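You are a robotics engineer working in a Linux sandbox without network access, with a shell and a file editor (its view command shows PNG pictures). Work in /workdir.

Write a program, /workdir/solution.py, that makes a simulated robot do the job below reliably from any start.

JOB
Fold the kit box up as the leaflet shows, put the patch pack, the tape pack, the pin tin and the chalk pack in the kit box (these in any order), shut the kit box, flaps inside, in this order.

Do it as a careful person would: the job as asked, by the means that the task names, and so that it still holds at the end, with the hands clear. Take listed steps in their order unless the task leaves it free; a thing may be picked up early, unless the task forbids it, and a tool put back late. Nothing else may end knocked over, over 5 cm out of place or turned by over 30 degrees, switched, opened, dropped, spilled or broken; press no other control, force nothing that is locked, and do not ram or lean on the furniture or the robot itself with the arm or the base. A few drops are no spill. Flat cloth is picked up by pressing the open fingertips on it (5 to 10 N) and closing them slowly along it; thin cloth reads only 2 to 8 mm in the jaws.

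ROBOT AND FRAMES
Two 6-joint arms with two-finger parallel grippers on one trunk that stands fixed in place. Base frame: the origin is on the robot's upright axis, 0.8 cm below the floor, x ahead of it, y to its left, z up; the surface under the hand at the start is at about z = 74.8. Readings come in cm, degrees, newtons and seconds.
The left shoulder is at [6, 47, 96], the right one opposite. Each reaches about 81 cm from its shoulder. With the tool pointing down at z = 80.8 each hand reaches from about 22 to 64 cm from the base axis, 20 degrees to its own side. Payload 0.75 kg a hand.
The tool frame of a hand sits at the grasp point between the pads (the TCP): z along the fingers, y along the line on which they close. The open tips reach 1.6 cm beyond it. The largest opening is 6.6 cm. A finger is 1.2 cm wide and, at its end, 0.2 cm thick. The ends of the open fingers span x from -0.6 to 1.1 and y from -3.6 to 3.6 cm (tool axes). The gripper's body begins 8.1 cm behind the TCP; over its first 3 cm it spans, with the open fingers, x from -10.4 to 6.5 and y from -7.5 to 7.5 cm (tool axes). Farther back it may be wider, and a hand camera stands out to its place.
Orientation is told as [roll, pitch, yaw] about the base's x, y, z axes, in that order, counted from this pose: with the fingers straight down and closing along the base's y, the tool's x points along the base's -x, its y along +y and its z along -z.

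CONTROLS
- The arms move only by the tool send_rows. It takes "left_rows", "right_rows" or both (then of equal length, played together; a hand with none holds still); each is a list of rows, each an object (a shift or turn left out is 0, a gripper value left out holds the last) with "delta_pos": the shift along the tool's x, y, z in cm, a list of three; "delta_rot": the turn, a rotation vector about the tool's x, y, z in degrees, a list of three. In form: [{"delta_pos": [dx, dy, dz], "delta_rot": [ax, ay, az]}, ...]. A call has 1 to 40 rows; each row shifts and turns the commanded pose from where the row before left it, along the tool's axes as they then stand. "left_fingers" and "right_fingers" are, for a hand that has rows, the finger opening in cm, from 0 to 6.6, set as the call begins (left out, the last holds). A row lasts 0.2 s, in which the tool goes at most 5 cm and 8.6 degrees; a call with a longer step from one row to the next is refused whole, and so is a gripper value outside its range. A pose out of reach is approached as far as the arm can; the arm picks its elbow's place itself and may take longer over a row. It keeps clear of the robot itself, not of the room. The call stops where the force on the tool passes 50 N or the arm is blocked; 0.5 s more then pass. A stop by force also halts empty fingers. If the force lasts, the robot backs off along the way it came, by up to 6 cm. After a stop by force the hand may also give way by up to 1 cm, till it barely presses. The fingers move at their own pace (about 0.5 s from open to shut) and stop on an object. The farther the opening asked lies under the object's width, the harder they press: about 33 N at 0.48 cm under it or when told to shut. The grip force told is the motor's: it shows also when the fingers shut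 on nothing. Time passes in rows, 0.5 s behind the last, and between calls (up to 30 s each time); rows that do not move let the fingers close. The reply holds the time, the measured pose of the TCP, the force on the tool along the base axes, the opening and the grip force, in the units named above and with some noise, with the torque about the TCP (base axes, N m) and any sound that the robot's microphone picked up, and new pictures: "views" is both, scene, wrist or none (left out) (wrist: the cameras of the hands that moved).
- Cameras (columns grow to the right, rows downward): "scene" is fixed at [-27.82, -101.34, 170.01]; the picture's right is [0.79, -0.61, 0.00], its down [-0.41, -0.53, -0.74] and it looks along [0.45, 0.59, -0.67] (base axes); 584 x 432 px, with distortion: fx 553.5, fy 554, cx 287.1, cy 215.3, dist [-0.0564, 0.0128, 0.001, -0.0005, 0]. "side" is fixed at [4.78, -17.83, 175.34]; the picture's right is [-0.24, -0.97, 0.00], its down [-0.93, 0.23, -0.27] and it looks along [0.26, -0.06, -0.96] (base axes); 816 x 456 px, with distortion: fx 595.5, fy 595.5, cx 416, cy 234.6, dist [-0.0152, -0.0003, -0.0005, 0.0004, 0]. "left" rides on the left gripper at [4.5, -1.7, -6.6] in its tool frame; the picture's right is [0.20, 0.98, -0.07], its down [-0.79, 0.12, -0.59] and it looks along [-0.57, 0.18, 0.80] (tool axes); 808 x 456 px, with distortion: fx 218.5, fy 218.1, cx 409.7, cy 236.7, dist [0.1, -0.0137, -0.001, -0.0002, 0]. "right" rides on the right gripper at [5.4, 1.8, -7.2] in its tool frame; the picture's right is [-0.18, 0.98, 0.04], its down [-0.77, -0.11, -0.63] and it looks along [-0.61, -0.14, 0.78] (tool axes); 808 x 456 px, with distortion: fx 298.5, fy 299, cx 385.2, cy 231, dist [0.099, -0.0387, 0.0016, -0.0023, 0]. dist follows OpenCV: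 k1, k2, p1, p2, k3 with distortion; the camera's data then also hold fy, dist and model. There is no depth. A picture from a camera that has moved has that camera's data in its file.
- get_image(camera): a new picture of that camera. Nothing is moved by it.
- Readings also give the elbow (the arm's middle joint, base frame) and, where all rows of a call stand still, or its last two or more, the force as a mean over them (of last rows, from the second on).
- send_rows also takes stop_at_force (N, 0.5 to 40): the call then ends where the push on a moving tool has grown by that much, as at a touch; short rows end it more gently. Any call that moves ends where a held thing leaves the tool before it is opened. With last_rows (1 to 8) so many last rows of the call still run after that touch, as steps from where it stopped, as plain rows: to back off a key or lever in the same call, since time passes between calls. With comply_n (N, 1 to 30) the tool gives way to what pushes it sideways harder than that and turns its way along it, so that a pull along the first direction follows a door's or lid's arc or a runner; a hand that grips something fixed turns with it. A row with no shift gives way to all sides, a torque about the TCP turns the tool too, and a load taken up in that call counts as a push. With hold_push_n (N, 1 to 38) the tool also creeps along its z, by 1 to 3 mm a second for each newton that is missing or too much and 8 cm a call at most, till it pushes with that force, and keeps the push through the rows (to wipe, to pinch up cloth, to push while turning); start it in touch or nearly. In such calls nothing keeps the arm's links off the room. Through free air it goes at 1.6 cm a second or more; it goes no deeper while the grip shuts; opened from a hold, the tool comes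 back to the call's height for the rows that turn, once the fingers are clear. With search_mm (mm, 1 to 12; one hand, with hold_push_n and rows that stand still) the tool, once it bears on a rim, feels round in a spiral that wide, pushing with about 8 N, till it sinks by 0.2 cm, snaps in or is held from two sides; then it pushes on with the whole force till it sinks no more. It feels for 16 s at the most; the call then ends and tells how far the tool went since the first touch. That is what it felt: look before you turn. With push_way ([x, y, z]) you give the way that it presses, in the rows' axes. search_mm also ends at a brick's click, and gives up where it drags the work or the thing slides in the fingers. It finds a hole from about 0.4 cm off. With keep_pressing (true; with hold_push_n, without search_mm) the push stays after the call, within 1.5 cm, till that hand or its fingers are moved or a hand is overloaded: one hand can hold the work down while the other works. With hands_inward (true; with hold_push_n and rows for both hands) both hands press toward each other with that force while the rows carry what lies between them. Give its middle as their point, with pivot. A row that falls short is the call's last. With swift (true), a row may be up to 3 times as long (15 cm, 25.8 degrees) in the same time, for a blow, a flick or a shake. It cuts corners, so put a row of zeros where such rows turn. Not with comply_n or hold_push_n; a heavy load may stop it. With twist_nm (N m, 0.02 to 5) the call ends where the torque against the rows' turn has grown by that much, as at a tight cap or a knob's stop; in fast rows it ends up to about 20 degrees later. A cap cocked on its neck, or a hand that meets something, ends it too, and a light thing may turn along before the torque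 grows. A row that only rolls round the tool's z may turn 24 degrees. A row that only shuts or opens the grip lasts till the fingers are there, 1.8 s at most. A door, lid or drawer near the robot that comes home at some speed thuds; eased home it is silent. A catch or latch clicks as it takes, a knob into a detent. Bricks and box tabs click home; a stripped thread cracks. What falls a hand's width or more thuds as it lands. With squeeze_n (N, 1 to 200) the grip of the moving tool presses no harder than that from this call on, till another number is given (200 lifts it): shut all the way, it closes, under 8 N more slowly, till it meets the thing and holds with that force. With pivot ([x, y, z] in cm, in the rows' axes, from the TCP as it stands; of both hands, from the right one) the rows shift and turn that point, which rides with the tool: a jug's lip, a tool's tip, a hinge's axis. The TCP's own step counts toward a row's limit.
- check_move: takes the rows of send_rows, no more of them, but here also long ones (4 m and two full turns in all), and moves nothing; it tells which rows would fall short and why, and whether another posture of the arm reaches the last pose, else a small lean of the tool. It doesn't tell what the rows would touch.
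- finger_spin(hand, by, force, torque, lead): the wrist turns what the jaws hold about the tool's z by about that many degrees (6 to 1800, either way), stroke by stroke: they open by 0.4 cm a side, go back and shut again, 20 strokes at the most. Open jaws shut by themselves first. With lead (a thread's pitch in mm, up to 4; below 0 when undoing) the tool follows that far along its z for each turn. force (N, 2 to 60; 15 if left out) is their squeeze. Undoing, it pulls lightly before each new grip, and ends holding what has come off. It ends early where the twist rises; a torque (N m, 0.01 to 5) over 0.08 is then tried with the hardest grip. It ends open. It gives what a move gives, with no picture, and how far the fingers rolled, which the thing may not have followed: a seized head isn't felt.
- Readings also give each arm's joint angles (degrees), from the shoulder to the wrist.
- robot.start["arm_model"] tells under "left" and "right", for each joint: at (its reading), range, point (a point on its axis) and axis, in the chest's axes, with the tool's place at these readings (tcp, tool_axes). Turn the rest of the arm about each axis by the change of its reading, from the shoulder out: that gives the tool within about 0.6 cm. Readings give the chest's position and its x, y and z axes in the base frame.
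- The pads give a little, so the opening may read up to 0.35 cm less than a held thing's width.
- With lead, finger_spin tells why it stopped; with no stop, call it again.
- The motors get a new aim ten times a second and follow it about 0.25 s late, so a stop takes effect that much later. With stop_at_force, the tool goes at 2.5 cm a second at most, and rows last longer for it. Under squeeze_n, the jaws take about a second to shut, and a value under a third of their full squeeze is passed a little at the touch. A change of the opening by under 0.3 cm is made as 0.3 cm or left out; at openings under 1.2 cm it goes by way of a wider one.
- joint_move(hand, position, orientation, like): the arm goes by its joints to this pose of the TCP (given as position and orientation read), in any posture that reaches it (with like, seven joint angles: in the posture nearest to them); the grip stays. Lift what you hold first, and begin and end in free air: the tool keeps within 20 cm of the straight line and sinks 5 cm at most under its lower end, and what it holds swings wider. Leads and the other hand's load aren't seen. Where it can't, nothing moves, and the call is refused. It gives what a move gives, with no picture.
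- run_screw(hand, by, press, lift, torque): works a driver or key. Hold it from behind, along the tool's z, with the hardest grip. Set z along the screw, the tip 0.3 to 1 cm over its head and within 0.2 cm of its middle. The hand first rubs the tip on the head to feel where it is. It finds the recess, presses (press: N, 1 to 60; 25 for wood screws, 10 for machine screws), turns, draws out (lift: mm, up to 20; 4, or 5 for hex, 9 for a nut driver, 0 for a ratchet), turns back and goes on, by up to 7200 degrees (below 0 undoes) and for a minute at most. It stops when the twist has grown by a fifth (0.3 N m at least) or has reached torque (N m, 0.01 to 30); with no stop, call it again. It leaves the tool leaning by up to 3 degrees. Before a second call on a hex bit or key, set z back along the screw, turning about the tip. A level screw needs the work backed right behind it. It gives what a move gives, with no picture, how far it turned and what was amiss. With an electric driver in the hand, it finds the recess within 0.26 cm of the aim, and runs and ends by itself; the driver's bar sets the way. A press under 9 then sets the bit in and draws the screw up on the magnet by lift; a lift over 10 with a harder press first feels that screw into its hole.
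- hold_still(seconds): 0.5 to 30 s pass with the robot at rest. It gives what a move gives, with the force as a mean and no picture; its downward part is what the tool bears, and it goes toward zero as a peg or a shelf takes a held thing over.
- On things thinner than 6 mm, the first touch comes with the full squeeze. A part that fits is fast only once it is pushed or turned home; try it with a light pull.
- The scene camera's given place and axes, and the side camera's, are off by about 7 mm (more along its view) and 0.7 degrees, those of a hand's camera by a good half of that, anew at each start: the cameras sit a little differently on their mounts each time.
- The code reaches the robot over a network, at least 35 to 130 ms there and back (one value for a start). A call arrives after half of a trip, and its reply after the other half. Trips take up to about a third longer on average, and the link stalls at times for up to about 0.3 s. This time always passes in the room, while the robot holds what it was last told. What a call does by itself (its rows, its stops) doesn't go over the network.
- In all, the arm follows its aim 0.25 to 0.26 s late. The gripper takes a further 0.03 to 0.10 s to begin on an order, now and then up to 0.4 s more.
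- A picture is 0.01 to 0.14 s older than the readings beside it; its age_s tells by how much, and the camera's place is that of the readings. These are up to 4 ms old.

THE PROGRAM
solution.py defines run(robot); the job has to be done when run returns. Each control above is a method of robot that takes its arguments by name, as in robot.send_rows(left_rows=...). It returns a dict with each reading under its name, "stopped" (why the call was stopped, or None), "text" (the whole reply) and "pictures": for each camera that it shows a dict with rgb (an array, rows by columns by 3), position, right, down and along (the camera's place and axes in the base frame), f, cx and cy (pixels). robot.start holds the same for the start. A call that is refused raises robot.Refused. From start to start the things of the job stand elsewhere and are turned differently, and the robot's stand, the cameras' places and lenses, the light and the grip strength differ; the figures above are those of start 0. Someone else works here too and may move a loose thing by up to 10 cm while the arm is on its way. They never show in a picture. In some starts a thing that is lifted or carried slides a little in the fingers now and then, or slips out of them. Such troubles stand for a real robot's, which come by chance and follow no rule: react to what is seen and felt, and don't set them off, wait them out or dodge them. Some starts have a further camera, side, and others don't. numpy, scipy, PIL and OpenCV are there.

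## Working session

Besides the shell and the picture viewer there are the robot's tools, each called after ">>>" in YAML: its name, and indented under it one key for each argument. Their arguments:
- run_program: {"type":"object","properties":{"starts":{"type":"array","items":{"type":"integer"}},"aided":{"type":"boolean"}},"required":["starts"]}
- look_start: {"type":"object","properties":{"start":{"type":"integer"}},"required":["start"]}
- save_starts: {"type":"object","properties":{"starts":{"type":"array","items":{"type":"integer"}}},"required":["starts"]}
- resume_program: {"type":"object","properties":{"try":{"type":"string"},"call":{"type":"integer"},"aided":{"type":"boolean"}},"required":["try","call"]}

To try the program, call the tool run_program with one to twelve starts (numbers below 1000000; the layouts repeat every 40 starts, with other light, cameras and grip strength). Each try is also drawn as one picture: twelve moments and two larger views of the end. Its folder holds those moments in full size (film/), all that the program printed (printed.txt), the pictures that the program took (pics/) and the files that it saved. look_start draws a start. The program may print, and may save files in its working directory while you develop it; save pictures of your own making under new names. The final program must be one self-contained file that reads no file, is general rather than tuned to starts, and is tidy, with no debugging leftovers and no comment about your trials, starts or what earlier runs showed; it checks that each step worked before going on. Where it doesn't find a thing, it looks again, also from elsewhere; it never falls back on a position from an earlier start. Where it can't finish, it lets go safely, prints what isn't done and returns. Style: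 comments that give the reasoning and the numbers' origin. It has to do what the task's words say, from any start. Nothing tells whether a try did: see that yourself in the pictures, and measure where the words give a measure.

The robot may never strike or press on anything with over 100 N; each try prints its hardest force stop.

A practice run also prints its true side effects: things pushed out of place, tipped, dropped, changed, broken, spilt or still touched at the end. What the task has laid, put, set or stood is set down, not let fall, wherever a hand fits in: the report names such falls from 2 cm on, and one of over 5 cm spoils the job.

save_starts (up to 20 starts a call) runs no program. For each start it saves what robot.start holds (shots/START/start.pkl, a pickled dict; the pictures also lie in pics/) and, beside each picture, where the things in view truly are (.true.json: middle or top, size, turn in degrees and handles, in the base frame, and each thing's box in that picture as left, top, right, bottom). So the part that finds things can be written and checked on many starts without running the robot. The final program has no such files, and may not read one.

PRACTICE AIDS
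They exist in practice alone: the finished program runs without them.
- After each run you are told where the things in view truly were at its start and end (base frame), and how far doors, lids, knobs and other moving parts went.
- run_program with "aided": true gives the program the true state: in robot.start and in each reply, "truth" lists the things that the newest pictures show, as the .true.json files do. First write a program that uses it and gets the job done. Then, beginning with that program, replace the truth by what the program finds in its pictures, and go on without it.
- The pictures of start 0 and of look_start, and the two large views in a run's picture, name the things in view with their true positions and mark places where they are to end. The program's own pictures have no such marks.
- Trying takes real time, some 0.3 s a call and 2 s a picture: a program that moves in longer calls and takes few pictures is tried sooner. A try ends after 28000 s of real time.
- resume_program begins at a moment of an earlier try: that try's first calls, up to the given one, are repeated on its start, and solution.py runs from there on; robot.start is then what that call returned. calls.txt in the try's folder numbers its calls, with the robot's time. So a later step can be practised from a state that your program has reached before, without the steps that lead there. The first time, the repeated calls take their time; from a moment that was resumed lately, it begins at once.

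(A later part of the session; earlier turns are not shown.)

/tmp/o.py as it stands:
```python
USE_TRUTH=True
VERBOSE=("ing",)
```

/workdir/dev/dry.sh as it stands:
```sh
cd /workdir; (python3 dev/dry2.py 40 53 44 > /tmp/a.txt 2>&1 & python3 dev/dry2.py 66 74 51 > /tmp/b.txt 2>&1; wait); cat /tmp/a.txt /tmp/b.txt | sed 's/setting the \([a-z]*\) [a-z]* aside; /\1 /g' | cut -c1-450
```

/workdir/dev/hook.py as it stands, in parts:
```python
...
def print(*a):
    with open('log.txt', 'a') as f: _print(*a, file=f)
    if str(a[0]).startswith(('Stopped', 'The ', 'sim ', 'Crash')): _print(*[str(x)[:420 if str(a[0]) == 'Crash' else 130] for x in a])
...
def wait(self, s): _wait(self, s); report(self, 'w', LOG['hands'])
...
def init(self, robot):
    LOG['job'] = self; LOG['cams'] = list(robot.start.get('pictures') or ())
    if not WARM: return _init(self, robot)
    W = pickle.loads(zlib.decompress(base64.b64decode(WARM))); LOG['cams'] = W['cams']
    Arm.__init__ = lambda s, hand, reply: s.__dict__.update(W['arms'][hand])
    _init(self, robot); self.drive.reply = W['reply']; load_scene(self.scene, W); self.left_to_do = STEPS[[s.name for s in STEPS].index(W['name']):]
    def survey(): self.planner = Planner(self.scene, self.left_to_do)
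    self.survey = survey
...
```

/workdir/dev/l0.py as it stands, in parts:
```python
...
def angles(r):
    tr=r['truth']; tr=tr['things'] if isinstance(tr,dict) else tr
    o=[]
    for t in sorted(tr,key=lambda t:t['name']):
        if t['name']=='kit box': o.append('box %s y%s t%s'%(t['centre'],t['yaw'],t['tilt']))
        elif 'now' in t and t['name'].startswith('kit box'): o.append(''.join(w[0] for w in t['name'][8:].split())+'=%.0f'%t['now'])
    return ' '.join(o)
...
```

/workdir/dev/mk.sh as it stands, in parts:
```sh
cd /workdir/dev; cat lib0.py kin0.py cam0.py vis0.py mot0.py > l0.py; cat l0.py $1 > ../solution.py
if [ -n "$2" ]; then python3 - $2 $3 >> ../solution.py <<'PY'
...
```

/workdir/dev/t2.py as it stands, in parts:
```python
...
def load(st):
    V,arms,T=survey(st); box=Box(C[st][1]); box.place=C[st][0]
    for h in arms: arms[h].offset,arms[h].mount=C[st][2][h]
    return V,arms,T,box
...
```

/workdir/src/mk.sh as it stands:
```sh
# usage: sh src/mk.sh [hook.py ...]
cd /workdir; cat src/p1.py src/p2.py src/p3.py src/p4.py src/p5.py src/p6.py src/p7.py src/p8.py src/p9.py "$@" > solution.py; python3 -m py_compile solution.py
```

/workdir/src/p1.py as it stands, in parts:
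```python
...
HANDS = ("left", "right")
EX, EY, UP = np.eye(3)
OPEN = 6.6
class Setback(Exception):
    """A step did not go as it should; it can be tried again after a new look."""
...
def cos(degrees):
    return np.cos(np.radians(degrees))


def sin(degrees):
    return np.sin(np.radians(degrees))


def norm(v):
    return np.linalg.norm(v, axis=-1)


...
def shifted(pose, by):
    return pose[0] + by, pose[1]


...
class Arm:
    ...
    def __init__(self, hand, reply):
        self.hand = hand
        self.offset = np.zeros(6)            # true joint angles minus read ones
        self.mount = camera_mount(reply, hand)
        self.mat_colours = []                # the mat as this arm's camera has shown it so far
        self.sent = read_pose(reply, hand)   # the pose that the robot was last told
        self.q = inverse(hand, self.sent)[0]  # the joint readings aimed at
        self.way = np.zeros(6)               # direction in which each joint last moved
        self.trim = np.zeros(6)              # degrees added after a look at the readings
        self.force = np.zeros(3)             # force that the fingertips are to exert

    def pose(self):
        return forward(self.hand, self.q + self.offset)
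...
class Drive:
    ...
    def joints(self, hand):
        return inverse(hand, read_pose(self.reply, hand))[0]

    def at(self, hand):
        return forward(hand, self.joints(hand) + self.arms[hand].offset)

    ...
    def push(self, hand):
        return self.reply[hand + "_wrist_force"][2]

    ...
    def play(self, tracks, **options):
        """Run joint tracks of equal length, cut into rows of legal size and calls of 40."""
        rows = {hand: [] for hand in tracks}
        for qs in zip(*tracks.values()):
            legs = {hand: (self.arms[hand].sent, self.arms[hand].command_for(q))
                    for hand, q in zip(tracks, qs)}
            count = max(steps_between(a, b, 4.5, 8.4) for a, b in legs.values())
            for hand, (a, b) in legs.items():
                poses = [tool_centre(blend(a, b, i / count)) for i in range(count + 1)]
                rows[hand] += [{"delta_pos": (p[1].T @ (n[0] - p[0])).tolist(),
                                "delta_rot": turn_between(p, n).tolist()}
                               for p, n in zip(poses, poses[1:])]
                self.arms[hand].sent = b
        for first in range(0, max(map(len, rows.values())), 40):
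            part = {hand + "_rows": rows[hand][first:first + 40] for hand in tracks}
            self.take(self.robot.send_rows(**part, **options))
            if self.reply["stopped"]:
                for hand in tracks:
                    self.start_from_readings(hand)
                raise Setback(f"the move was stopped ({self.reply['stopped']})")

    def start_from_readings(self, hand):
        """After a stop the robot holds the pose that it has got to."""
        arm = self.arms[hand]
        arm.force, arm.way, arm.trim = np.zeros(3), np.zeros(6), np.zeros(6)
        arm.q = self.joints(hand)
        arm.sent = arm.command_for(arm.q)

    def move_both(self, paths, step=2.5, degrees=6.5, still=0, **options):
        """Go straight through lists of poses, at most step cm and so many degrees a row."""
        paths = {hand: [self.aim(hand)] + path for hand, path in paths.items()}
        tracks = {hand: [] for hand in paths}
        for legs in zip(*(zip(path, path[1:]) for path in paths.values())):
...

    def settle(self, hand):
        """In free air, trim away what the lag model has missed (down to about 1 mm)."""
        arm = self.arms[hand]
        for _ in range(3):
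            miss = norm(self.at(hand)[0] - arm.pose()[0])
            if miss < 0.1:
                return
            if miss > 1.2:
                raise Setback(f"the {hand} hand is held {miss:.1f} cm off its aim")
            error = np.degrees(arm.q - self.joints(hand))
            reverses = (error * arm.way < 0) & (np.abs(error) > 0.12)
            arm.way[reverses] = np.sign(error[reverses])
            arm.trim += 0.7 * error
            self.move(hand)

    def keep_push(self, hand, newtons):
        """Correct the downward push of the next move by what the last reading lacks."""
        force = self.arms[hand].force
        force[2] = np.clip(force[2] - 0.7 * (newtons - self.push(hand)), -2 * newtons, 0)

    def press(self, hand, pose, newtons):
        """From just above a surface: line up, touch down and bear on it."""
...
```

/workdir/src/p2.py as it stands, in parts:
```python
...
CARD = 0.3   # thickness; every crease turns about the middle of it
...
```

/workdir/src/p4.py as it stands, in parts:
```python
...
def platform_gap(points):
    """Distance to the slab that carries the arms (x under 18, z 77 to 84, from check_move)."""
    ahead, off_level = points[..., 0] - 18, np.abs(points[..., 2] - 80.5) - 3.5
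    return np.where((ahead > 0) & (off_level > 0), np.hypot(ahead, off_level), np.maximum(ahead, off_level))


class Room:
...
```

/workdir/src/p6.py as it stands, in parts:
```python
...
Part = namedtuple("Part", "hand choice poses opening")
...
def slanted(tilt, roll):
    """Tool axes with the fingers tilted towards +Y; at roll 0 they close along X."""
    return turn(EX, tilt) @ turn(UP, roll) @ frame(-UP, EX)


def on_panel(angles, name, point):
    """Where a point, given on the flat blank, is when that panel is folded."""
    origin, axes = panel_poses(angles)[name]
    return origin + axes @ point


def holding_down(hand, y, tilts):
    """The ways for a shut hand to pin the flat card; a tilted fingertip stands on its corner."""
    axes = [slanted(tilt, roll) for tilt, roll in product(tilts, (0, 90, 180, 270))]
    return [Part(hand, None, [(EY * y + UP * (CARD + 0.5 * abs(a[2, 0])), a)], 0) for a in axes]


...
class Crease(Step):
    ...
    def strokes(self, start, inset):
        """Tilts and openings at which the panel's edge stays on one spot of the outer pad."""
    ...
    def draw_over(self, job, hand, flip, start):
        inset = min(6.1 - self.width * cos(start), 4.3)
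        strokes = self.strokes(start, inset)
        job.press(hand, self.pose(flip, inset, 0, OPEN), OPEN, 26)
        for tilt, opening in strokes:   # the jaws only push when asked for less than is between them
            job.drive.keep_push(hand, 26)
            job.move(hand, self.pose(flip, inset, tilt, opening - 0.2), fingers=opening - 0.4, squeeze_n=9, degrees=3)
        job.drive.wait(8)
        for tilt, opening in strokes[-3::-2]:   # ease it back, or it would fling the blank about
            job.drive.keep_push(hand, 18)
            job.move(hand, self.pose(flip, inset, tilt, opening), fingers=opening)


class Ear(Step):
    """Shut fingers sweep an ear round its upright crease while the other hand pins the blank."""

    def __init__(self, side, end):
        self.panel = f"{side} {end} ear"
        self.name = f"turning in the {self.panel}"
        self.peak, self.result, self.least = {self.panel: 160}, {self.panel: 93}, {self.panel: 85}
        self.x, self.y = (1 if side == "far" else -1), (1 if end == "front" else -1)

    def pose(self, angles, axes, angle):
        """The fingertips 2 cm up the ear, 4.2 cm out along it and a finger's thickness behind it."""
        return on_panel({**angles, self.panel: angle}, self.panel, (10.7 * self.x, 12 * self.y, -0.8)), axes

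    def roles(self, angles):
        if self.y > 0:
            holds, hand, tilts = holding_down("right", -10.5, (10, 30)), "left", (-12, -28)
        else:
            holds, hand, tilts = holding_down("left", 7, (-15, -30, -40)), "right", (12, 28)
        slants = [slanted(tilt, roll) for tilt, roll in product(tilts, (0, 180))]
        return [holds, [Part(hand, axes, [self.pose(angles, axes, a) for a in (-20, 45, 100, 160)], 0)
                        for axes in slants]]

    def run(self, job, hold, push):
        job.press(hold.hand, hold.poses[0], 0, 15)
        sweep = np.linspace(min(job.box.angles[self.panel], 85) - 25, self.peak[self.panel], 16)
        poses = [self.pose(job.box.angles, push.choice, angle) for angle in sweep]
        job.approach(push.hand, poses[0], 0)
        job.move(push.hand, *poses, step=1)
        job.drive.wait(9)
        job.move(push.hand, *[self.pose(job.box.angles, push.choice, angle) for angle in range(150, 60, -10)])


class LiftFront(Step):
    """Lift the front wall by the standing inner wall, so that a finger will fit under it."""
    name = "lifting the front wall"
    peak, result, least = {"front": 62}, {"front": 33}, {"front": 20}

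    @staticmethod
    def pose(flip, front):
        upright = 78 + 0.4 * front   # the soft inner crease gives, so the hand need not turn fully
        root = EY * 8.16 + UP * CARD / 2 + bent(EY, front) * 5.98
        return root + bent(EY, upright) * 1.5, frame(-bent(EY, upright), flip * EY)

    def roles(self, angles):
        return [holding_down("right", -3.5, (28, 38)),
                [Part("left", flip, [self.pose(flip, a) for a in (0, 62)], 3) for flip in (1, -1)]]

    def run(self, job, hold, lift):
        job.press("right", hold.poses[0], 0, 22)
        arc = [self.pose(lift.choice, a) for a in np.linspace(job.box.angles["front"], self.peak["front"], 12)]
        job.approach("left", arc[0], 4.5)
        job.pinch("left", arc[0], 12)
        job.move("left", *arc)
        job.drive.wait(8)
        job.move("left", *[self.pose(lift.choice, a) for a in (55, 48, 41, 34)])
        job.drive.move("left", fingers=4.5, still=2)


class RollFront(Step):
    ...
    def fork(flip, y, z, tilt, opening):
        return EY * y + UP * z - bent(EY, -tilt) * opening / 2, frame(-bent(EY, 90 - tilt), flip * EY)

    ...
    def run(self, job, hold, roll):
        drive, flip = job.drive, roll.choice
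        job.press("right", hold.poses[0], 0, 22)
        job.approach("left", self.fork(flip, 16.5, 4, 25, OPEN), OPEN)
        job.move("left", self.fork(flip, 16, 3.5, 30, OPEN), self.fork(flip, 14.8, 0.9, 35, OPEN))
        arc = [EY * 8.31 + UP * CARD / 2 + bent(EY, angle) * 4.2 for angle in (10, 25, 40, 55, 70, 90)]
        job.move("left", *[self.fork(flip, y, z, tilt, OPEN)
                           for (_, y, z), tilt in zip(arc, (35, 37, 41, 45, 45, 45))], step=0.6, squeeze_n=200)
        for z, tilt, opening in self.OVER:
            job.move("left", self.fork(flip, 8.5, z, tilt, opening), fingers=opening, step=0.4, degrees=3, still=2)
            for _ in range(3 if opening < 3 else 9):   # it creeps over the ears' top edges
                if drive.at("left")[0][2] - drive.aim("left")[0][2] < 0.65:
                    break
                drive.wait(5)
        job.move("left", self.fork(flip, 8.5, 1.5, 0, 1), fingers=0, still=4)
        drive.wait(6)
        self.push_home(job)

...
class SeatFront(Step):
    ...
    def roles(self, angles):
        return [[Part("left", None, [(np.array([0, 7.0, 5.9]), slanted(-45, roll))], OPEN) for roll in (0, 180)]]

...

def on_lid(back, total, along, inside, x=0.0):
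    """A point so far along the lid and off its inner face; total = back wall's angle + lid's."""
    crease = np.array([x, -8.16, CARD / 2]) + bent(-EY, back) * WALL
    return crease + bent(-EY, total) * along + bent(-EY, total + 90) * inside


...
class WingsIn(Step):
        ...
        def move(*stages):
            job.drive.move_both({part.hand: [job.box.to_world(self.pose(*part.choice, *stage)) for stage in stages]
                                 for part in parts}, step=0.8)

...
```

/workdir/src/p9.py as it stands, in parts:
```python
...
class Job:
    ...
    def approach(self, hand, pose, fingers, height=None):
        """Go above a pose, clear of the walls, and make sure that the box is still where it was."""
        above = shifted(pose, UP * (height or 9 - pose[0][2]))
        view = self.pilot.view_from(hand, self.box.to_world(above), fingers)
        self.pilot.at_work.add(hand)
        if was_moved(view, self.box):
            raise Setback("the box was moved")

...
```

```bash
cd /workdir && cat > dev/warm.py <<'EOF'
# usage: python3 dev/warm.py RUN "step substring" ['VERBOSE=("x",)' ...]  -> writes /tmp/o.py, builds, prints call number
import sys, pickle, zlib, base64, os
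def records(run):
    with open(f'/workdir/runs/{run}/log.pkl','rb') as f:
        while True:
            try: yield pickle.load(f)
            except EOFError: return
if __name__=='__main__':
    run, name = sys.argv[1:3]
    W=[d for k,d in records(run) if k=='state' and name in d['name']][0]
    calls=[l.split() for l in open(f'/workdir/runs/{run}/calls.txt') if l[0].isdigit()]
    n=[int(c[0]) for c in calls if c[3]!='get_image' and float(c[1])<=W['t']+0.15][-1]
    open('/tmp/o.py','w').write('\n'.join(sys.argv[3:])+'\nWARM=%r\n'%base64.b64encode(zlib.compress(pickle.dumps(W),9)))
    os.system('sh /workdir/src/mk.sh /tmp/o.py dev/hook.py'); print(run,'call',n,'t',W['t'],W['name'])
EOF
python3 - <<'EOF'
import re
def sub(f,a,b):
    s=open(f).read(); assert s.count(a)==1,(f,a,s.count(a)); open(f,'w').write(s.replace(a,b))
s=open('/workdir/src/p1.py').read()
i=s.index('    def settle(self, hand):'); j=s.index('    def keep_push')
s=s[:i]+'''    def settle(self, hand):
        """In free air, read what the lag model has missed; the next move makes up for it."""
        arm = self.arms[hand]
        miss = norm(self.at(hand)[0] - arm.pose()[0])
        if miss > 1.2:
            raise Setback(f"the {hand} hand is held {miss:.1f} cm off its aim")
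        arm.trim += 0.7 * np.degrees(arm.q - self.joints(hand))

'''+s[j:]
open('/workdir/src/p1.py','w').write(s)
sub('/workdir/src/p4.py','''    """Distance to the slab that carries the arms (x under 18, z 77 to 84, from check_move)."""
    ahead, off_level = points[..., 0] - 18, np.abs(points[..., 2] - 80.5) - 3.5''','''    """Distance to the slab that carries the arms (x under 18, z 77 to 84, from check_move).

    The robot keeps its command clear of it, and that of a pressing hand lies 2 cm below the hand.
    """
    ahead, off_level = points[..., 0] - 18.7, np.abs(points[..., 2] - 81.5) - 4.5''')
sub('/workdir/src/p6.py','''        for tilt, opening in strokes[-3::-2]:   # ease it back, or it would fling the blank about
            job.drive.keep_push(hand, 18)
            job.move(hand, self.pose(flip, inset, tilt, opening), fingers=opening)''','''        for tilt, opening in strokes[:1:-1]:   # ease it back, or it would fling the blank about
            job.drive.keep_push(hand, 12)
            job.move(hand, self.pose(flip, inset, tilt, opening), fingers=opening)''')
s=open('/workdir/src/p6.py').read()
i=s.index('class Ear(Step):'); j=s.index('class LiftFront')
s=s[:i]+'''class Ear(Step):
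    """The outer finger sweeps an ear round its upright crease while the other hand pins the blank.

    It pushes low down and with its flat inner face: pushed at the top, the side wall
    would lean in and jam the ear on the floor.
    """
    OPENING = 4.5

    def __init__(self, side, end):
        self.panel = f"{side} {end} ear"
        self.name = f"turning in the {self.panel}"
        self.peak, self.result, self.least = {self.panel: 160}, {self.panel: 93}, {self.panel: 85}
        self.x, self.y = (1 if side == "far" else -1), (1 if end == "front" else -1)

    def pose(self, angles, axes, angle):
        """The fingertip 4.2 cm out along the ear, half a finger behind it and 7 mm over the floor."""
        foot = on_panel({**angles, self.panel: angle}, self.panel, (9.2 * self.x, 12 * self.y, -0.5))
        return foot * (1, 1, 0) + UP - EX * self.x * self.OPENING / 2, axes

    def roles(self, angles):
        if self.y > 0:
            holds, hand, tilts = holding_down("right", -7, (15, 30, 40)), "left", (-12, -28)
        else:
            holds, hand, tilts = holding_down("left", 7, (-15, -30, -40)), "right", (12, 28)
        slants = [slanted(tilt, roll) for tilt, roll in product(tilts, (0, 180))]
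        return [holds, [Part(hand, axes, [self.pose(angles, axes, a) for a in (-20, 45, 100, 160)], self.OPENING)
                        for axes in slants]]

    def run(self, job, hold, push):
        job.press(hold.hand, hold.poses[0], 0, 24)
        sweep = np.linspace(min(job.box.angles[self.panel], 85) - 20, self.peak[self.panel], 16)
        poses = [self.pose(job.box.angles, push.choice, angle) for angle in sweep]
        job.approach(push.hand, poses[0], self.OPENING)
        for part in np.split(np.arange(16), 4):
            job.move(push.hand, *[poses[i] for i in part], step=1)
        job.drive.wait(9)
        job.move(push.hand, *[self.pose(job.box.angles, push.choice, angle) for angle in range(150, 60, -10)])


'''+s[j:]
open('/workdir/src/p6.py','w').write(s)
EOF
cat > dev/sub.py <<'EOF'
def sub(f,a,b):
    f='/workdir/'+(f if '/' in f else f'src/{f}.py'); s=open(f).read(); assert s.count(a)==1,(f,a,s.count(a)); open(f,'w').write(s.replace(a,b))
def between(f,a,b,new):
    f='/workdir/'+(f if '/' in f else f'src/{f}.py'); s=open(f).read(); assert s.count(a)==1,(f,a,s.count(a)); i=s.index(a); j=s.index(b,i+1) if b else len(s); open(f,'w').write(s[:i]+new+s[j:])
EOF
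python3 dev/warm.py 046_start66 "far back ear" USE_TRUTH=True 'VERBOSE=("far back ear","front wall")' 'STOP_AFTER="seating"'
```

```text
046_start66 call 493 t 675.0 turning in the far back ear
```

>>> resume_program:
  try: "046_start66"
  call: 493
  aided: true

```text
start 66: the program ran to its end; ended at 1319 s after 442 calls; force stops 0; side effects: none; picture: runs/047_start66/film.png
truly, at the start (base frame, cm): kit box middle [33.9, -17.6, 73.6], turned 172.0 degrees; patch pack middle [40.0, 12.6, 74.5], turned 152.0 degrees; kit box inside top [33.9, -17.8, 73.8], turned 172.0 degrees; tape pack middle [51.7, 8.0, 74.3], turned -179.0 degrees; pin tin middle [49.6, 22.1, 74.5], turned 49.0 degrees; chalk pack middle [40.2, 23.6, 74.4], turned -37.0 degrees; kit box front wall middle [35.5, -6.9, 73.6], turned to -0.0 degrees (shut 90.0, open 0.0); kit box wall top middle [35.9, -3.9, 73.6], turned to -0.0 degrees (shut 90.0, open 0.0); kit box right side middle [22.7, -16.0, 73.6], turned to -0.0 degrees (shut 90.0, open 0.0); kit box right front ear middle [24.3, -5.3, 73.6], turned to -0.0 degrees (shut 90.0, open 0.0); kit box inner wall middle [36.3, -1.0, 73.6], turned to -0.0 degrees (shut 90.0, open 0.0); kit box left side middle [45.1, -19.2, 73.6], turned to -0.0 degrees (shut 90.0, open 0.0); kit box left front ear middle [46.7, -8.6, 73.6], turned to -0.0 degrees (shut 90.0, open 0.0); kit box back wall middle [32.4, -28.3, 73.6], turned to -0.0 degrees (shut 90.0, open 0.0); kit box right back ear middle [21.2, -26.6, 73.6], turned to 0.0 degrees (shut 90.0, open 0.0); kit box left back ear middle [43.6, -29.9, 73.6], turned to 0.0 degrees (shut 90.0, open 0.0)
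truly, at the end (base frame, cm): kit box middle [37.8, -5.8, 73.6], turned -171.0 degrees; patch pack middle [32.9, 31.6, 74.5], turned -179.0 degrees; kit box inside top [37.9, -5.9, 73.8], turned -171.0 degrees; tape pack middle [55.1, 11.8, 74.3], turned 151.0 degrees; pin tin middle [49.6, 22.1, 74.5], turned 49.0 degrees; chalk pack middle [40.2, 23.6, 74.4], turned -37.0 degrees; kit box right side middle [29.2, -7.2, 76.3], turned to 88.7 degrees (shut 90.0, open 0.0); kit box right back ear middle [33.4, -14.2, 76.4], turned to 93.3 degrees (shut 90.0, open 0.0); kit box wall top middle [36.6, 2.0, 79.0], turned to 78.4 degrees (shut 90.0, open 0.0); kit box inner wall middle [36.6, 1.6, 76.5], turned to 100.6 degrees (shut 90.0, open 0.0); kit box front wall middle [36.5, 2.3, 76.3], turned to 89.6 degrees (shut 90.0, open 0.0); kit box left back ear middle [44.8, -12.3, 76.4], turned to 94.6 degrees (shut 90.0, open 0.0); kit box left side middle [46.4, -4.3, 76.3], turned to 88.7 degrees (shut 90.0, open 0.0); kit box back wall middle [39.6, -16.4, 73.6], turned to 0.0 degrees (shut 90.0, open 0.0); kit box right lid wing middle [31.2, -28.6, 73.6], turned to 0.0 degrees (shut 90.0, open 0.0); kit box lid middle [41.2, -26.6, 73.6], turned to -0.0 degrees (shut 90.0, open 0.0)
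truly, parts that move: kit box front wall turns from 90 (shut) to 0 (open) degrees: -0 at the start, -0.1 to 94.1 on the way, 89.6 at the end; kit box wall top turns from 90 (shut) to 0 (open) degrees: -0 at the start, -0 to 80.2 on the way, 78.4 at the end; kit box right side turns from 90 (shut) to 0 (open) degrees: -0 at the start, -0 to 141.3 on the way, 88.7 at the end; kit box right front ear turns from 90 (shut) to 0 (open) degrees: -0 at the start, -13.9 to 158.7 on the way, 89.6 at the end; kit box inner wall turns from 90 (shut) to 0 (open) degrees: -0 at the start, -0 to 127.8 on the way, 100.6 at the end; kit box left side turns from 90 (shut) to 0 (open) degrees: -0 at the start, -0 to 140.7 on the way, 88.7 at the end; kit box left front ear turns from 90 (shut) to 0 (open) degrees: -0 at the start, -12.6 to 158.7 on the way, 89.6 at the end; kit box back wall turns from 90 (shut) to 0 (open) degrees: -0 at the start, -0.4 to 0.2 on the way, 0 at the end
sim 1318 real 684
```

```bash
cd /workdir && sed -n '20,200p' runs/047_start66/log.txt | cut -c1-130 | sed 's/^      //; s/  */ /g'
```

```text
m l [-0. 7. 0.2] e[-0. 0. -0.1] F[-1 2 21] w0.00/0 
m r [ 8.4 -11.7 8.9] e[-0.1 -0.1 -0.1] F[-5 -2 1] w4.50/0 
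m r [ 6.1 -12. 1. ] e[ 0.2 0. -0. ] F[ 7 3 -3] w4.51/0 fbe=10
m r [ 3.5 -10.5 1.2] e[ 0.5 -0.3 0.2] F[ 6 2 -2] w4.52/0 fbe=60
m r [ 2.4 -7.3 1. ] e[ 0. -0.5 0. ] F[-5 -3 2] w4.50/0 fbe=119
m r [ 4.3 -4.3 0.9] e[-0.1 -0.2 -0.1] F[-6 -4 1] w4.49/0 fs=69 fbe=159
w r [ 4.4 -4.3 0.9] e[-0.1 -0.2 -0.1] F[-4 -4 1] w4.49/0 
m r [ 2.8 -9.9 1. ] e[ 0. -0.1 0. ] F[ 5 3 -3] w4.50/0 fbe=94
m r [ 2.7 -9.9 8.8] e[-0.1 -0.1 -0.2] F[-1 -1 -3] w4.50/0 
m l [0. 6.9 9.2] e[ 0. -0.1 0.2] F[ 1 -1 -2] w0.00/0 
 [774] look 0.80 [38. -6.1 7.8] d[-0.1 0.1 0.1] fbe=94 | 
turning in the near back ear
 [818] look 0.82 [38.2 -6.2 8. ] d[ 0.2 -0.1 0.2] nbe=93 | ns=69 nbe=93
turning in the far front ear
 setting the tape pack aside
 [883] look 0.77 [38.1 -6.1 7.9] d[-0.1 0.1 -0.1] ffe=94 | ri=1 in=60 fs=72 ffe=94
turning in the near front ear
 [941] look 0.84 [38.1 -6.1 7.8] d[-0. -0. -0.1] nfe=94 | nfe=94
lifting the front wall
m r [-0. -3.8 1.1] e[-0. -0.3 -0.1] F[-1 -1 2] w0.00/23 
m r [ 0. -3.6 0.4] e[ 0. -0.1 -0.1] F[-3 -2 2] w0.00/23 
m r [ 0.1 -3.5 0.4] e[ 0.1 -0. -0.1] F[-1 -2 13] w0.00/23 
m r [ 0.1 -3.5 0.4] e[ 0.1 -0. -0.2] F[-4 -4 20] w0.00/23 
m l [ 0.2 14.5 8.9] e[ 0.2 0.1 -0.1] F[0 2 1] w4.62/0 
m l [-0.1 14.3 1.8] e[-0.1 -0.2 0.2] F[-1 2 1] w4.62/0 
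m l [-0. 14.4 1.6] e[-0. -0. 0.] F[-2 3 2] w0.23/17 in=76
m l [ 0.1 11. 6.6] e[ 0.1 0.3 -0.3] F[-4 9 -2] w0.22/16 fr=56 in=45
w l [ 0.1 10.9 6.6] e[ 0.1 0.3 -0.3] F[-4 10 -2] w0.22/16 
m l [ 0. 13.1 5. ] e[0. 0. 0.] F[ 5 -7 -4] w0.22/16 fr=34 in=55
m l [-0.1 13.2 5. ] e[-0.1 0.1 0.1] F[ 0 0 -2] w4.51/0 fr=30 in=60
m l [ 0. 13.2 9. ] e[0. 0.1 0. ] F[ 0 0 -3] w4.51/0 
m r [ 0. -3.5 8.9] e[ 0. 0. -0.1] F[ 0 0 -3] w0.00/23 
 [990] look 0.72 [38.1 -6.2 8.3] d[-0.1 -0. 0.5] fr=30 | 
locking the front wall
m r [-0.3 -3.8 1. ] e[-0.3 -0.3 -0.2] F[-3 -2 2] w0.00/12 
m r [ 0.2 -3.5 0.6] e[0.2 0. 0.1] F[-3 -1 2] w0.00/11 
m r [ 0.2 -3.5 0.4] e[ 0.2 -0. -0.2] F[-3 -1 12] w0.00/12 
m r [ 0.2 -3.5 0.4] e[ 0.2 -0. -0.2] F[-4 -3 18] w0.00/12 
m r [ 0.2 -3.5 0.4] e[ 0.2 -0. -0.2] F[-4 -3 20] w0.00/12 
m l [-0.2 13.6 8.8] e[-0.2 0.1 -0.2] F[-1 0 2] w6.60/0 
m l [-0.2 12.2 2.8] e[-0.2 0.1 0. ] F[0 0 2] w6.60/0 
m l [0. 6.2 6.5] e[ 0. 0.2 -0.2] F[-3 6 3] w6.60/0 fr=86
m l [0.1 6.7 5.7] e[ 0.1 -0.2 0.2] F[-1 0 5] w4.64/0 in=68
m l [0.1 6.2 5.6] e[ 0.1 -0.4 0.9] F[-3 4 9] w4.30/1 fr=94 ri=5 ffe=104 ns=73 nfe=107
w l [0.2 6.3 5.3] e[ 0.2 -0.4 0.6] F[-2 2 6] w4.30/1 in=75 fs=75
m l [0.2 6.1 5.4] e[ 0.2 -0.5 1.3] F[-3 8 13] w4.01/0 ri=8 ffe=107 ns=75 nfe=110
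w l [0.2 6.2 5.1] e[ 0.2 -0.5 0.9] F[-2 3 9] w4.03/1 in=80 fs=78
w l [0.2 6.2 5. ] e[ 0.2 -0.5 0.8] F[-1 2 7] w4.03/0 ns=79
w l [0.2 6.2 4.9] e[ 0.2 -0.4 0.8] F[0 3 8] w4.02/0 in=84
w l [0.2 6.2 4.9] e[ 0.2 -0.4 0.7] F[-1 3 7] w4.02/0 
w l [0.2 6.3 4.8] e[ 0.2 -0.4 0.7] F[0 2 6] w4.01/0 
w l [0.2 6.3 4.8] e[ 0.2 -0.4 0.6] F[-1 2 5] w4.00/0 in=87 fs=81
m l [0.3 6.3 5. ] e[ 0.3 -0.5 1.3] F[-4 9 14] w3.77/1 ns=81
w l [0.2 6.3 4.9] e[ 0.2 -0.4 1.2] F[-4 8 13] w3.74/1 in=90
w l [0.2 6.3 4.8] e[ 0.2 -0.4 1.1] F[-4 7 12] w3.73/0 
w l [0.2 6.4 4.7] e[ 0.2 -0.3 1. ] F[-2 8 11] w3.71/1 in=94 fs=83 ns=84
w l [0.2 6.4 4.5] e[ 0.2 -0.3 0.9] F[-2 3 9] w3.70/0 fr=91 ffe=103 nfe=107
w l [0.2 6.5 4.4] e[ 0.2 -0.2 0.7] F[-1 6 7] w3.68/0 in=98
w l [0.3 6.5 4.3] e[ 0.3 -0.2 0.6] F[-1 4 6] w3.68/0 
 the move was stopped (stopped in row 4 (left hand): the held thing left the tool; the commanded pose is now the measured one)
m l [0.4 6.9 8.7] e[ 0.1 0.1 -0.3] F[ 0 0 -3] w3.50/0 fr=53 ri=4 in=75 ffe=88 nfe=90
m r [ 0.6 -3. 11.1] e[0.6 0.5 2.1] F[ 0 0 -3] w0.00/12 
 [1109] look 0.82 [38.2 -6.3 8.3] d[ 0.2 -0.1 0. ] fr=53 ri=4 in=75 fs=83 ns=84 ffe=88 nfe=90 | 
m r [ 0.2 -3.5 1.3] e[0.2 0. 0.1] F[-2 -1 1] w0.00/23 
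m r [ 0.1 -3.6 0.5] e[ 0.1 -0.1 -0. ] F[-3 -1 4] w0.00/23 
m r [ 0.1 -3.5 0.4] e[ 0.1 -0. -0.2] F[-2 -2 15] w0.00/22 
m r [ 0.1 -3.5 0.4] e[ 0.1 -0. -0.2] F[-2 -1 17] w0.00/23 
m r [ 0.1 -3.5 0.4] e[ 0.1 -0. -0.2] F[-2 -2 21] w0.00/23 
m l [ 0.1 13.6 8.9] e[ 0.1 0.1 -0.1] F[-2 5 1] w6.60/0 
m l [-0.1 11.7 3.6] e[-0.1 -0.4 0.8] F[-4 5 14] w6.60/0 fr=57 ri=7 in=106 ffe=96 nfe=94
m l [0.2 6.2 6.6] e[ 0.2 0.3 -0.1] F[-3 5 3] w6.60/0 fr=84 ri=3 in=75
m l [0.2 7. 5.3] e[ 0.2 0.1 -0.1] F[ 2 -1 2] w4.60/0 in=80
m l [0.2 6.9 4.6] e[ 0.2 0.2 -0. ] F[-2 5 2] w4.21/0 in=94
m l [0.3 6.8 4.2] e[0.3 0.1 0.1] F[-2 4 3] w3.92/1 fr=88 ri=7 in=103
m l [0.3 6.7 3.9] e[ 0.3 -0. 0.2] F[-2 5 3] w3.62/0 in=111
m l [0.3 6.7 3.6] e[ 0.3 -0.1 0.4] F[-2 5 4] w3.34/0 ri=10 in=119 ffe=90 nfe=90
 the move was stopped (stopped in row 4 (left hand): the held thing left the tool; the commanded pose is now the measured one)
m l [0.3 6.8 3.4] e[ 0.1 -0.1 -0.1] F[ 2 -4 1] w4.50/0 
m l [0.3 7. 8.6] e[ 0. 0.1 -0.4] F[ 0 -1 -2] w4.51/0 fr=53 ri=4 in=75
m r [ 0.7 -3. 11. ] e[0.7 0.5 2. ] F[ 0 0 -4] w0.00/23 
 [1159] look 0.74 [38.3 -6.3 8.5] d[0.1 0. 0.1] fr=53 ri=4 in=75 fs=83 ns=84 ffe=88 nfe=89 | 
m r [ 0.2 -3.6 1.5] e[ 0.2 -0.1 0.2] F[-2 -2 2] w0.00/14 
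m r [-0.1 -3.6 0.4] e[-0.1 -0.1 -0.1] F[-3 -2 3] w0.00/14 
m r [-0.1 -3.6 0.4] e[-0.1 -0.1 -0.2] F[-5 -4 16] w0.00/14 
m r [-0. -3.6 0.3] e[-0. -0.1 -0.2] F[-2 -2 20] w0.00/14 
m l [-0.1 13.7 8.8] e[-0.1 0.2 -0.2] F[-1 2 1] w6.60/0 
m l [-0.1 11.5 3.6] e[-0.1 -0.6 0.8] F[-1 2 11] w6.60/0 fr=59 ri=8 in=106 ffe=98 nfe=97
m l [0.1 6.2 6.6] e[ 0.1 0.2 -0.1] F[-3 5 4] w6.60/0 fr=85 ri=4 in=75 ffe=94 nfe=94
m l [0.1 7. 5.2] e[ 0.1 0.1 -0.2] F[0 1 2] w4.60/0 in=79
m l [0.2 6.8 4.6] e[ 0.2 0.1 -0. ] F[-2 3 2] w4.20/0 fr=88 in=92
m l [0.2 6.7 4.2] e[0.2 0.1 0.1] F[-2 3 4] w3.91/0 ri=7 in=102
m l [0.2 6.7 4. ] e[0.2 0. 0.3] F[-4 6 5] w3.60/0 fr=90 in=108
m l [0.2 6.7 3.5] e[ 0.2 -0.1 0.3] F[-3 6 4] w3.30/0 ri=10 in=119 ffe=90 nfe=90
m l [0.3 6.8 3.3] e[ 0.3 -0.3 0.8] F[-2 6 9] w2.90/6 ri=15
w l [0.3 6.9 3.1] e[ 0.3 -0.2 0.6] F[-1 3 5] w2.81/0 in=126
m l [0.3 6.9 3.1] e[ 0.3 -0.4 1.6] F[-3 6 22] w2.54/11 
w l [0.3 6.9 3. ] e[ 0.3 -0.4 1.5] F[-3 6 21] w2.50/8 fs=86
w l [0.2 7. 2.1] e[ 0.2 -0.3 0.6] F[ 0 0 12] w2.52/13 ri=24
m l [0.2 7.4 2.1] e[ 0.2 -0.3 0.6] F[ 6 -11 -1] w1.75/8 ri=39
m l [0.2 7.7 2.1] e[ 0.2 -0.3 0.6] F[ 3 -6 -5] w0.95/21 ri=53 in=123 ns=87
w l [0.2 7.8 2. ] e[ 0.2 -0.2 0.5] F[ 4 -9 -1] w0.80/28 ri=58
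m l [0.2 7.8 2.1] e[ 0.2 -0.2 0.6] F[ 3 -7 7] w0.80/29 
w l [0.2 7.8 2. ] e[ 0.2 -0.2 0.5] F[ 3 -7 7] w0.80/28 in=120
m l [0.2 7.8 2.1] e[ 0.2 -0.2 0.6] F[ 1 -3 10] w0.80/28 
w l [0.2 7.8 2.1] e[ 0.2 -0.2 0.6] F[ 1 -1 10] w0.82/29 
m l [0.2 7.8 2.1] e[ 0.2 -0.2 0.6] F[ 2 -2 19] w0.82/29 
w l [0.2 7.8 2.1] e[ 0.2 -0.2 0.6] F[ 1 -2 20] w0.82/28 
m l [0.2 7.8 2.1] e[ 0.2 -0.2 0.6] F[ 1 -2 28] w0.83/18 
w l [0.2 7.8 2.1] e[ 0.2 -0.2 0.6] F[ 0 -1 28] w0.83/18 
m l [0.3 7.8 2.1] e[ 0.3 -0.2 0.6] F[-2 6 34] w0.84/15 ri=60
w l [0.2 7.8 2.1] e[ 0.2 -0.2 0.6] F[-2 5 34] w0.84/15 
m l [0.2 7.9 2.1] e[ 0.2 -0.1 0.6] F[ 1 0 38] w0.84/15 in=118
w l [0.2 7.9 2.1] e[ 0.2 -0.1 0.6] F[ 1 0 37] w0.84/15 
m l [0.3 7.9 2. ] e[ 0.3 -0.1 0.5] F[ 0 -1 36] w0.86/12 ri=65 in=114
w l [0.2 7.9 1.9] e[ 0.2 -0.1 0.4] F[ 2 0 36] w0.86/12 ri=69 in=110
m l [0.2 7.9 1.9] e[ 0.2 -0.1 0.4] F[ 2 -1 35] w0.88/12 ri=75 in=104
 [1256] heard: click, click
w l [0.2 7.9 1.8] e[ 0.2 -0.1 0.3] F[ 1 -1 34] w0.88/13 ri=80 in=100
m l [0.2 7.9 1.7] e[-0. -0.1 -0.1] F[ 2 -4 -5] w0.88/13 
m l [0.1 8. 1.7] e[-0.1 0.1 -0.1] F[ 0 -1 -2] w2.98/0 
m l [0.2 7.8 9.1] e[-0. -0.1 0.1] F[ 0 -1 -3] w2.98/0 
m r [ 0. -3.6 8.9] e[ 0. -0.1 -0.1] F[ 0 1 -3] w0.00/14 
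 [1277] look 0.68 [38.3 -6.1 8.7] d[0. 0.1 0.3] fr=89 ri=78 in=100 fs=88 ns=88 ffe=89 nfe=89 | 
seating the front wall
m l [0.1 7.2 6.6] e[ 0.1 0.2 -0. ] F[ 1 -1 2] w6.58/0 
m l [0. 7. 6.2] e[0. 0. 0.3] F[-2 4 8] w6.58/0 
m l [0.1 7. 6.2] e[ 0.1 -0. 0.3] F[-2 5 16] w6.58/0 
m l [0.1 6.9 6.2] e[ 0.1 -0.1 0.3] F[-3 5 19] w6.58/0 
w l [0.1 6.9 6.2] e[ 0.1 -0.1 0.3] F[-2 6 19] w6.58/0 
m l [0.1 7. 6.2] e[ 0.1 -0. 0.3] F[-1 3 25] w6.58/0 
w l [0.1 6.9 6.2] e[ 0.1 -0.1 0.3] F[-1 3 24] w6.58/0 
m l [0.1 7. 6.2] e[ 0.1 -0. 0.3] F[-2 2 32] w6.58/0 
w l [0.1 7. 6.2] e[ 0.1 -0. 0.3] F[-1 2 30] w6.58/0 
m l [-0.1 7. 8.9] e[-0.1 -0. -0.1] F[ 1 -1 -3] w6.58/0 
 [1318] look 0.61 [38.4 -6.2 8.6] d[ 0.1 -0.1 -0.1] | 
dev stop
sim 1318 real 684
```

```bash
cd /workdir && python3 - <<'EOF'
import sys; sys.path.insert(0,'dev')
from sub import *
sub('p1','''            if self.reply["stopped"]:
                for hand in tracks:
                    self.start_from_readings(hand)
                raise Setback(f"the move was stopped ({self.reply['stopped']})")
''','''            if self.reply["stopped"]:
                return self.after_stop(tracks, options)

    def after_stop(self, tracks, options):
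        """The robot takes card between half-open jaws for a held thing; then the move just goes on."""
        aims = {hand: (arm.q, arm.force) for hand, arm in self.arms.items()}
        for hand in HANDS:
            self.start_from_readings(hand)
        if "left the tool" not in self.reply["stopped"] or all(self.arms[hand].shut for hand in tracks):
            raise Setback(f"the move was {self.reply['stopped']}")
        leader = next(iter(tracks))
        left = len(tracks[leader]) - norm(tracks[leader] - self.joints(leader)).argmin()
        for hand, (_, force) in aims.items():
            self.arms[hand].force = force
        self.play({hand: tracks.get(hand, [aims[hand][0]] * left)[-left:] for hand in HANDS}, **options)
''')
sub('p1','''        rows = {hand: [] for hand in tracks}
''','''        rows = {hand: [] for hand in tracks}
        for hand, arm in self.arms.items():
            arm.shut = options.get(hand + "_fingers", not arm.shut) == 0
''')
sub('p1','''        self.force = np.zeros(3)             # force that the fingertips are to exert
''','''        self.force = np.zeros(3)             # force that the fingertips are to exert
        self.shut = False                    # whether the fingers were last told to shut
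''')
sub('p6','"left", (-12, -28)','"left", (-4, -15)')
sub('p6','''        for part in np.split(np.arange(16), 4):
            job.move(push.hand, *[poses[i] for i in part], step=1)
        job.drive.wait(9)
        job.move(push.hand, *[self.pose(job.box.angles, push.choice, angle) for angle in range(150, 60, -10)])
''','''        job.move(push.hand, *poses, step=1)
        job.drive.wait(9)
        back = [self.pose(job.box.angles, push.choice, angle) for angle in range(150, 60, -10)]
        job.move(push.hand, *back)
        if self.y > 0:   # the ears have pushed the side wall out to 70 degrees: stand it up again
            over_wall = [(np.array([self.x * (x - self.OPENING / 2), 4, z]), push.choice)
                         for x, z in ((12.3, 7.5), (12.3, 3.5), (8.7, 3.5))]
            job.move(push.hand, shifted(back[-1], UP * 6.5), *over_wall, step=1.5)
            job.drive.wait(8)
            job.move(push.hand, shifted(over_wall[-1], EX * self.x * 2))
''')
between('p6','        job.approach("left", self.fork(flip, 16.5, 4, 25, OPEN), OPEN)','        for z, tilt, opening in self.OVER:','''        front = np.clip(job.box.angles["front"], 30, 70)
        round_the_rim = [(front, 9.2, 25), (front - 8, 8.4, 30), (front - 23, 6.5, 35)]
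        rising = zip(np.linspace(front - 20, 90, 6), [4.2] * 6, (35, 37, 41, 45, 45, 45))
        path = [self.fork(flip, 8.31 + radius * cos(angle), CARD / 2 + radius * sin(angle), tilt, OPEN)
                for angle, radius, tilt in [*round_the_rim, *rising]]
        job.approach("left", path[0], OPEN, height=3)
        job.move("left", *path, step=0.7, squeeze_n=200)
''')
between('p6','        return [[Part("left", None, [(np.array([0, 7.0, 5.9])','def on_lid','''        return [[Part("left", None, [(np.array([0, 6.85, 5.9]), slanted(-45, roll))], OPEN) for roll in (0, 180)]]

    def run(self, job, part):
        job.press("left", part.poses[0], OPEN, 15)
        height = job.drive.at("left")[0][2]
        for push in (25, 33, 38, 41, 43, 44):   # the robot stops at 50 N
            job.drive.keep_push("left", push)
            job.drive.move("left", still=2)
            job.drive.wait(3)
            print("      sunk", round(height - job.drive.at("left")[0][2], 3))
            if job.drive.at("left")[0][2] < height - 0.2:
                break


''')
EOF
sh dev/dry.sh 2>&1 | tail -8 | cut -c1-200
python3 dev/warm.py 046_start66 "far back ear" USE_TRUTH=True 'VERBOSE=("ing",)'
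```

```text
44 542 calls 1120 s cpu 23
   <fasi>tape <nesi><thin><baea>patch <baea><frea>pin <frea><frwa><frwa><frwa>sunk 0.0; sunk 0.0; sunk 0.0; sunk -0.0; sunk -0.0; sunk -0.0; <newi><fawi><thtu><thli><tapa><piti><papa><chpa><wiin><thli
66 549 calls 1128 s cpu 23
   <fasi><nesi><thin><baea>patch <baea><frea>tape <frea><frwa><frwa><frwa>sunk 0.0; sunk 0.0; sunk 0.0; sunk 0.0; sunk -0.0; sunk 0.0; <newi><fawi><thtu><thli><tapa><piti><papa><chpa><wiin><thli>
74 269 calls 613 s cpu 15
   <fasi><nesi><thin><baea>tape patch <baea><frea>REACH [-43.  72.  11. -12.  87.  54.] [49.57 -0.38 81.84] ['run', 'carry_out', 'run', 'move', 'move']; a pose is out of the left hand's reach; REACH [
51 568 calls 1158 s cpu 24
   <fasi>patch chalk <nesi><thin><baea><baea><frea><frea><frwa><frwa><frwa>sunk 0.0; sunk 0.0; sunk 0.0; sunk 0.0; sunk 0.0; sunk 0.0; <newi><fawi><thtu><thli>pin <tapa><piti><papa><chpa><wiin><thli>
046_start66 call 493 t 675.0 turning in the far back ear
```

>>> resume_program:
  try: "046_start66"
  call: 493
  aided: true

```text
start 66: the program ran to its end; ended at 675 s after 0 calls; force stops 0; side effects: none; picture: runs/048_start66/film.png
truly, at the start (base frame, cm): kit box middle [33.9, -17.6, 73.6], turned 172.0 degrees; patch pack middle [40.0, 12.6, 74.5], turned 152.0 degrees; kit box inside top [33.9, -17.8, 73.8], turned 172.0 degrees; tape pack middle [51.7, 8.0, 74.3], turned -179.0 degrees; pin tin middle [49.6, 22.1, 74.5], turned 49.0 degrees; chalk pack middle [40.2, 23.6, 74.4], turned -37.0 degrees; kit box front wall middle [35.5, -6.9, 73.6], turned to -0.0 degrees (shut 90.0, open 0.0); kit box wall top middle [35.9, -3.9, 73.6], turned to -0.0 degrees (shut 90.0, open 0.0); kit box right side middle [22.7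, -16.0, 73.6], turned to -0.0 degrees (shut 90.0, open 0.0); kit box right front ear middle [24.3, -5.3, 73.6], turned to -0.0 degrees (shut 90.0, open 0.0); kit box inner wall middle [36.3, -1.0, 73.6], turned to -0.0 degrees (shut 90.0, open 0.0); kit box left side middle [45.1, -19.2, 73.6], turned to -0.0 degrees (shut 90.0, open 0.0); kit box left front ear middle [46.7, -8.6, 73.6], turned to -0.0 degrees (shut 90.0, open 0.0); kit box back wall middle [32.4, -28.3, 73.6], turned to -0.0 degrees (shut 90.0, open 0.0); kit box right back ear middle [21.2, -26.6, 73.6], turned to 0.0 degrees (shut 90.0, open 0.0); kit box left back ear middle [43.6, -29.9, 73.6], turned to 0.0 degrees (shut 90.0, open 0.0)
truly, at the end (base frame, cm): kit box middle [40.0, -22.1, 73.6], turned -180.0 degrees; patch pack middle [40.0, 12.6, 74.5], turned 152.0 degrees; kit box inside top [40.0, -22.2, 73.8], turned -180.0 degrees; tape pack middle [51.7, 8.0, 74.3], turned -179.0 degrees; pin tin middle [49.6, 22.1, 74.5], turned 49.0 degrees; chalk pack middle [40.2, 23.6, 74.4], turned -37.0 degrees; kit box left side middle [49.0, -22.0, 76.3], turned to 82.4 degrees (shut 90.0, open 0.0); kit box left front ear middle [48.9, -11.3, 76.3], turned to 0.6 degrees (shut 90.0, open 0.0); kit box left back ear middle [49.0, -32.8, 76.3], turned to 0.7 degrees (shut 90.0, open 0.0); kit box right side middle [31.1, -22.1, 76.3], turned to 83.5 degrees (shut 90.0, open 0.0); kit box inner wall middle [39.9, -7.4, 76.3], turned to 75.1 degrees (shut 90.0, open 0.0); leaflet middle [68.0, -21.4, 86.8], turned -92.0 degrees; kit box front wall middle [40.0, -11.2, 73.6], turned to 0.0 degrees (shut 90.0, open 0.0); kit box back wall middle [40.1, -32.9, 73.6], turned to -0.0 degrees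 (shut 90.0, open 0.0); kit box wall top middle [39.9, -8.2, 73.7], turned to 3.9 degrees (shut 90.0, open 0.0); kit box right front ear middle [31.1, -11.4, 76.3], turned to 1.0 degrees (shut 90.0, open 0.0)
truly, parts that move: kit box front wall turns from 90 (shut) to 0 (open) degrees: -0 at the start, -0 to -0 on the way, 0 at the end; kit box wall top turns from 90 (shut) to 0 (open) degrees: -0 at the start, -0 to 3.9 on the way, 3.9 at the end; kit box right side turns from 90 (shut) to 0 (open) degrees: -0 at the start, -0 to 83.5 on the way, 83.5 at the end; kit box right front ear turns from 90 (shut) to 0 (open) degrees: -0 at the start, -0 to 1 on the way, 1 at the end; kit box inner wall turns from 90 (shut) to 0 (open) degrees: -0 at the start, -0 to 75.1 on the way, 75.1 at the end; kit box left side turns from 90 (shut) to 0 (open) degrees: -0 at the start, -0 to 82.4 on the way, 82.4 at the end; kit box left front ear turns from 90 (shut) to 0 (open) degrees: -0 at the start, -0 to 0.6 on the way, 0.6 at the end; kit box back wall turns from 90 (shut) to 0 (open) degrees: -0 at the start, -0 to -0 on the way, -0 at the end
Crash track[-1:]}, **({} if fingers is None else {hand + "_fingers": fingers}))
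    ~~~~~~~~~~~~~~~^^^^^^^^^^^^^^^^^^^^^^^^^^^^^^^^^^^^^^^^^^^^^^^^^^^^^^^^^^^^^^^^^^^^^^^^^^^^^^^^^^^^^^^^^
  File "solution.py", line 279, in play
    arm.shut = options.get(hand + "_fingers", not arm.shut) == 0
                                                  ^^^^^^^^
AttributeError: 'Arm' object has no attribute 'shut'

sim 675 real 5
```

```bash
cd /workdir && python3 - <<'EOF'
import sys; sys.path.insert(0,'dev')
from sub import *
sub('dev/hook.py',"s.__dict__.update(W['arms'][hand])","s.__dict__.update({'shut': False, **W['arms'][hand]})")
between('p6','''    def roles(self, angles):
        if self.y > 0:''','class LiftFront','''    def righting(self, axes):
        """The ears push the side wall out to 70 degrees; after the second one it is stood up again."""
        stages = ((11.8, 7.5), (11.8, 3.5), (8.7, 3.5)) if self.y > 0 else ()
        return [(np.array([self.x * (x - self.OPENING / 2), 4, z]), axes) for x, z in stages]

    def roles(self, angles):
        if self.y > 0:
            holds, hand, tilts = holding_down("right", -7, (15, 30, 40)), "left", (-4, -15)
        else:
            holds, hand, tilts = holding_down("left", 7, (-15, -30, -40)), "right", (12, 28)
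        pushes = []
        for axes in (slanted(tilt, roll) for tilt, roll in product(tilts, (0, 180))):
            sweep = [self.pose(angles, axes, angle) for angle in (-20, 45, 100, 160)]
            pushes.append(Part(hand, axes, sweep + self.righting(axes), self.OPENING))
        return [holds, pushes]

    def run(self, job, hold, push):
        def arc(start, end):
            return [self.pose(job.box.angles, push.choice, angle) for angle in np.linspace(start, end, 14)]

        job.press(hold.hand, hold.poses[0], 0, 24)
        sweep, back = arc(min(job.box.angles[self.panel], 85) - 20, self.peak[self.panel]), arc(150, 70)
        job.approach(push.hand, sweep[0], self.OPENING)
        job.move(push.hand, *sweep, step=1)
        job.drive.wait(9)
        job.move(push.hand, *back, shifted(back[-1], UP * 6.5), *self.righting(push.choice), step=1.5)
        if self.y > 0:
            job.drive.wait(8)
            job.move(push.hand, self.righting(push.choice)[1])


''')
EOF
sh dev/dry.sh 2>&1 | tail -12 | sed 's/sunk -*0.0; //g' | cut -c1-200
python3 dev/warm.py 046_start66 "far back ear" USE_TRUTH=True 'VERBOSE=("ing",)'
```

```text
40 589 calls 1249 s cpu 28
   <fasi><nesi><thin>pin tape chalk patch <baea><baea><frea><frea><frwa><frwa><frwa><newi><fawi><thtu><thli><tapa><piti><papa><chpa><wiin><thli>
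53 553 calls 1182 s cpu 24
   <fasi>pin <nesi><thin><baea><baea><frea><frea><frwa><frwa><frwa><newi><fawi><thtu><thli><tapa><piti><papa><chpa><wiin><thli>
44 543 calls 1163 s cpu 25
   <fasi>tape <nesi><thin><baea>patch pin <baea><frea><frea><frwa><frwa><frwa><newi><fawi><thtu><thli><tapa><piti><papa><chpa><wiin><thli>
66 549 calls 1155 s cpu 24
   <fasi><nesi><thin><baea>patch <baea><frea>tape <frea><frwa><frwa><frwa><newi><fawi><thtu><thli><tapa><piti><papa><chpa><wiin><thli>
74 562 calls 1195 s cpu 26
   <fasi><nesi><thin><baea>tape patch <baea><frea><frea><frwa><frwa><frwa><newi><fawi><thtu><thli><tapa><piti><papa><chpa><wiin><thli>
51 568 calls 1214 s cpu 25
   <fasi>patch chalk <nesi><thin><baea><baea><frea><frea><frwa><frwa><frwa><newi><fawi><thtu><thli>pin <tapa><piti><papa><chpa><wiin><thli>
046_start66 call 493 t 675.0 turning in the far back ear
```

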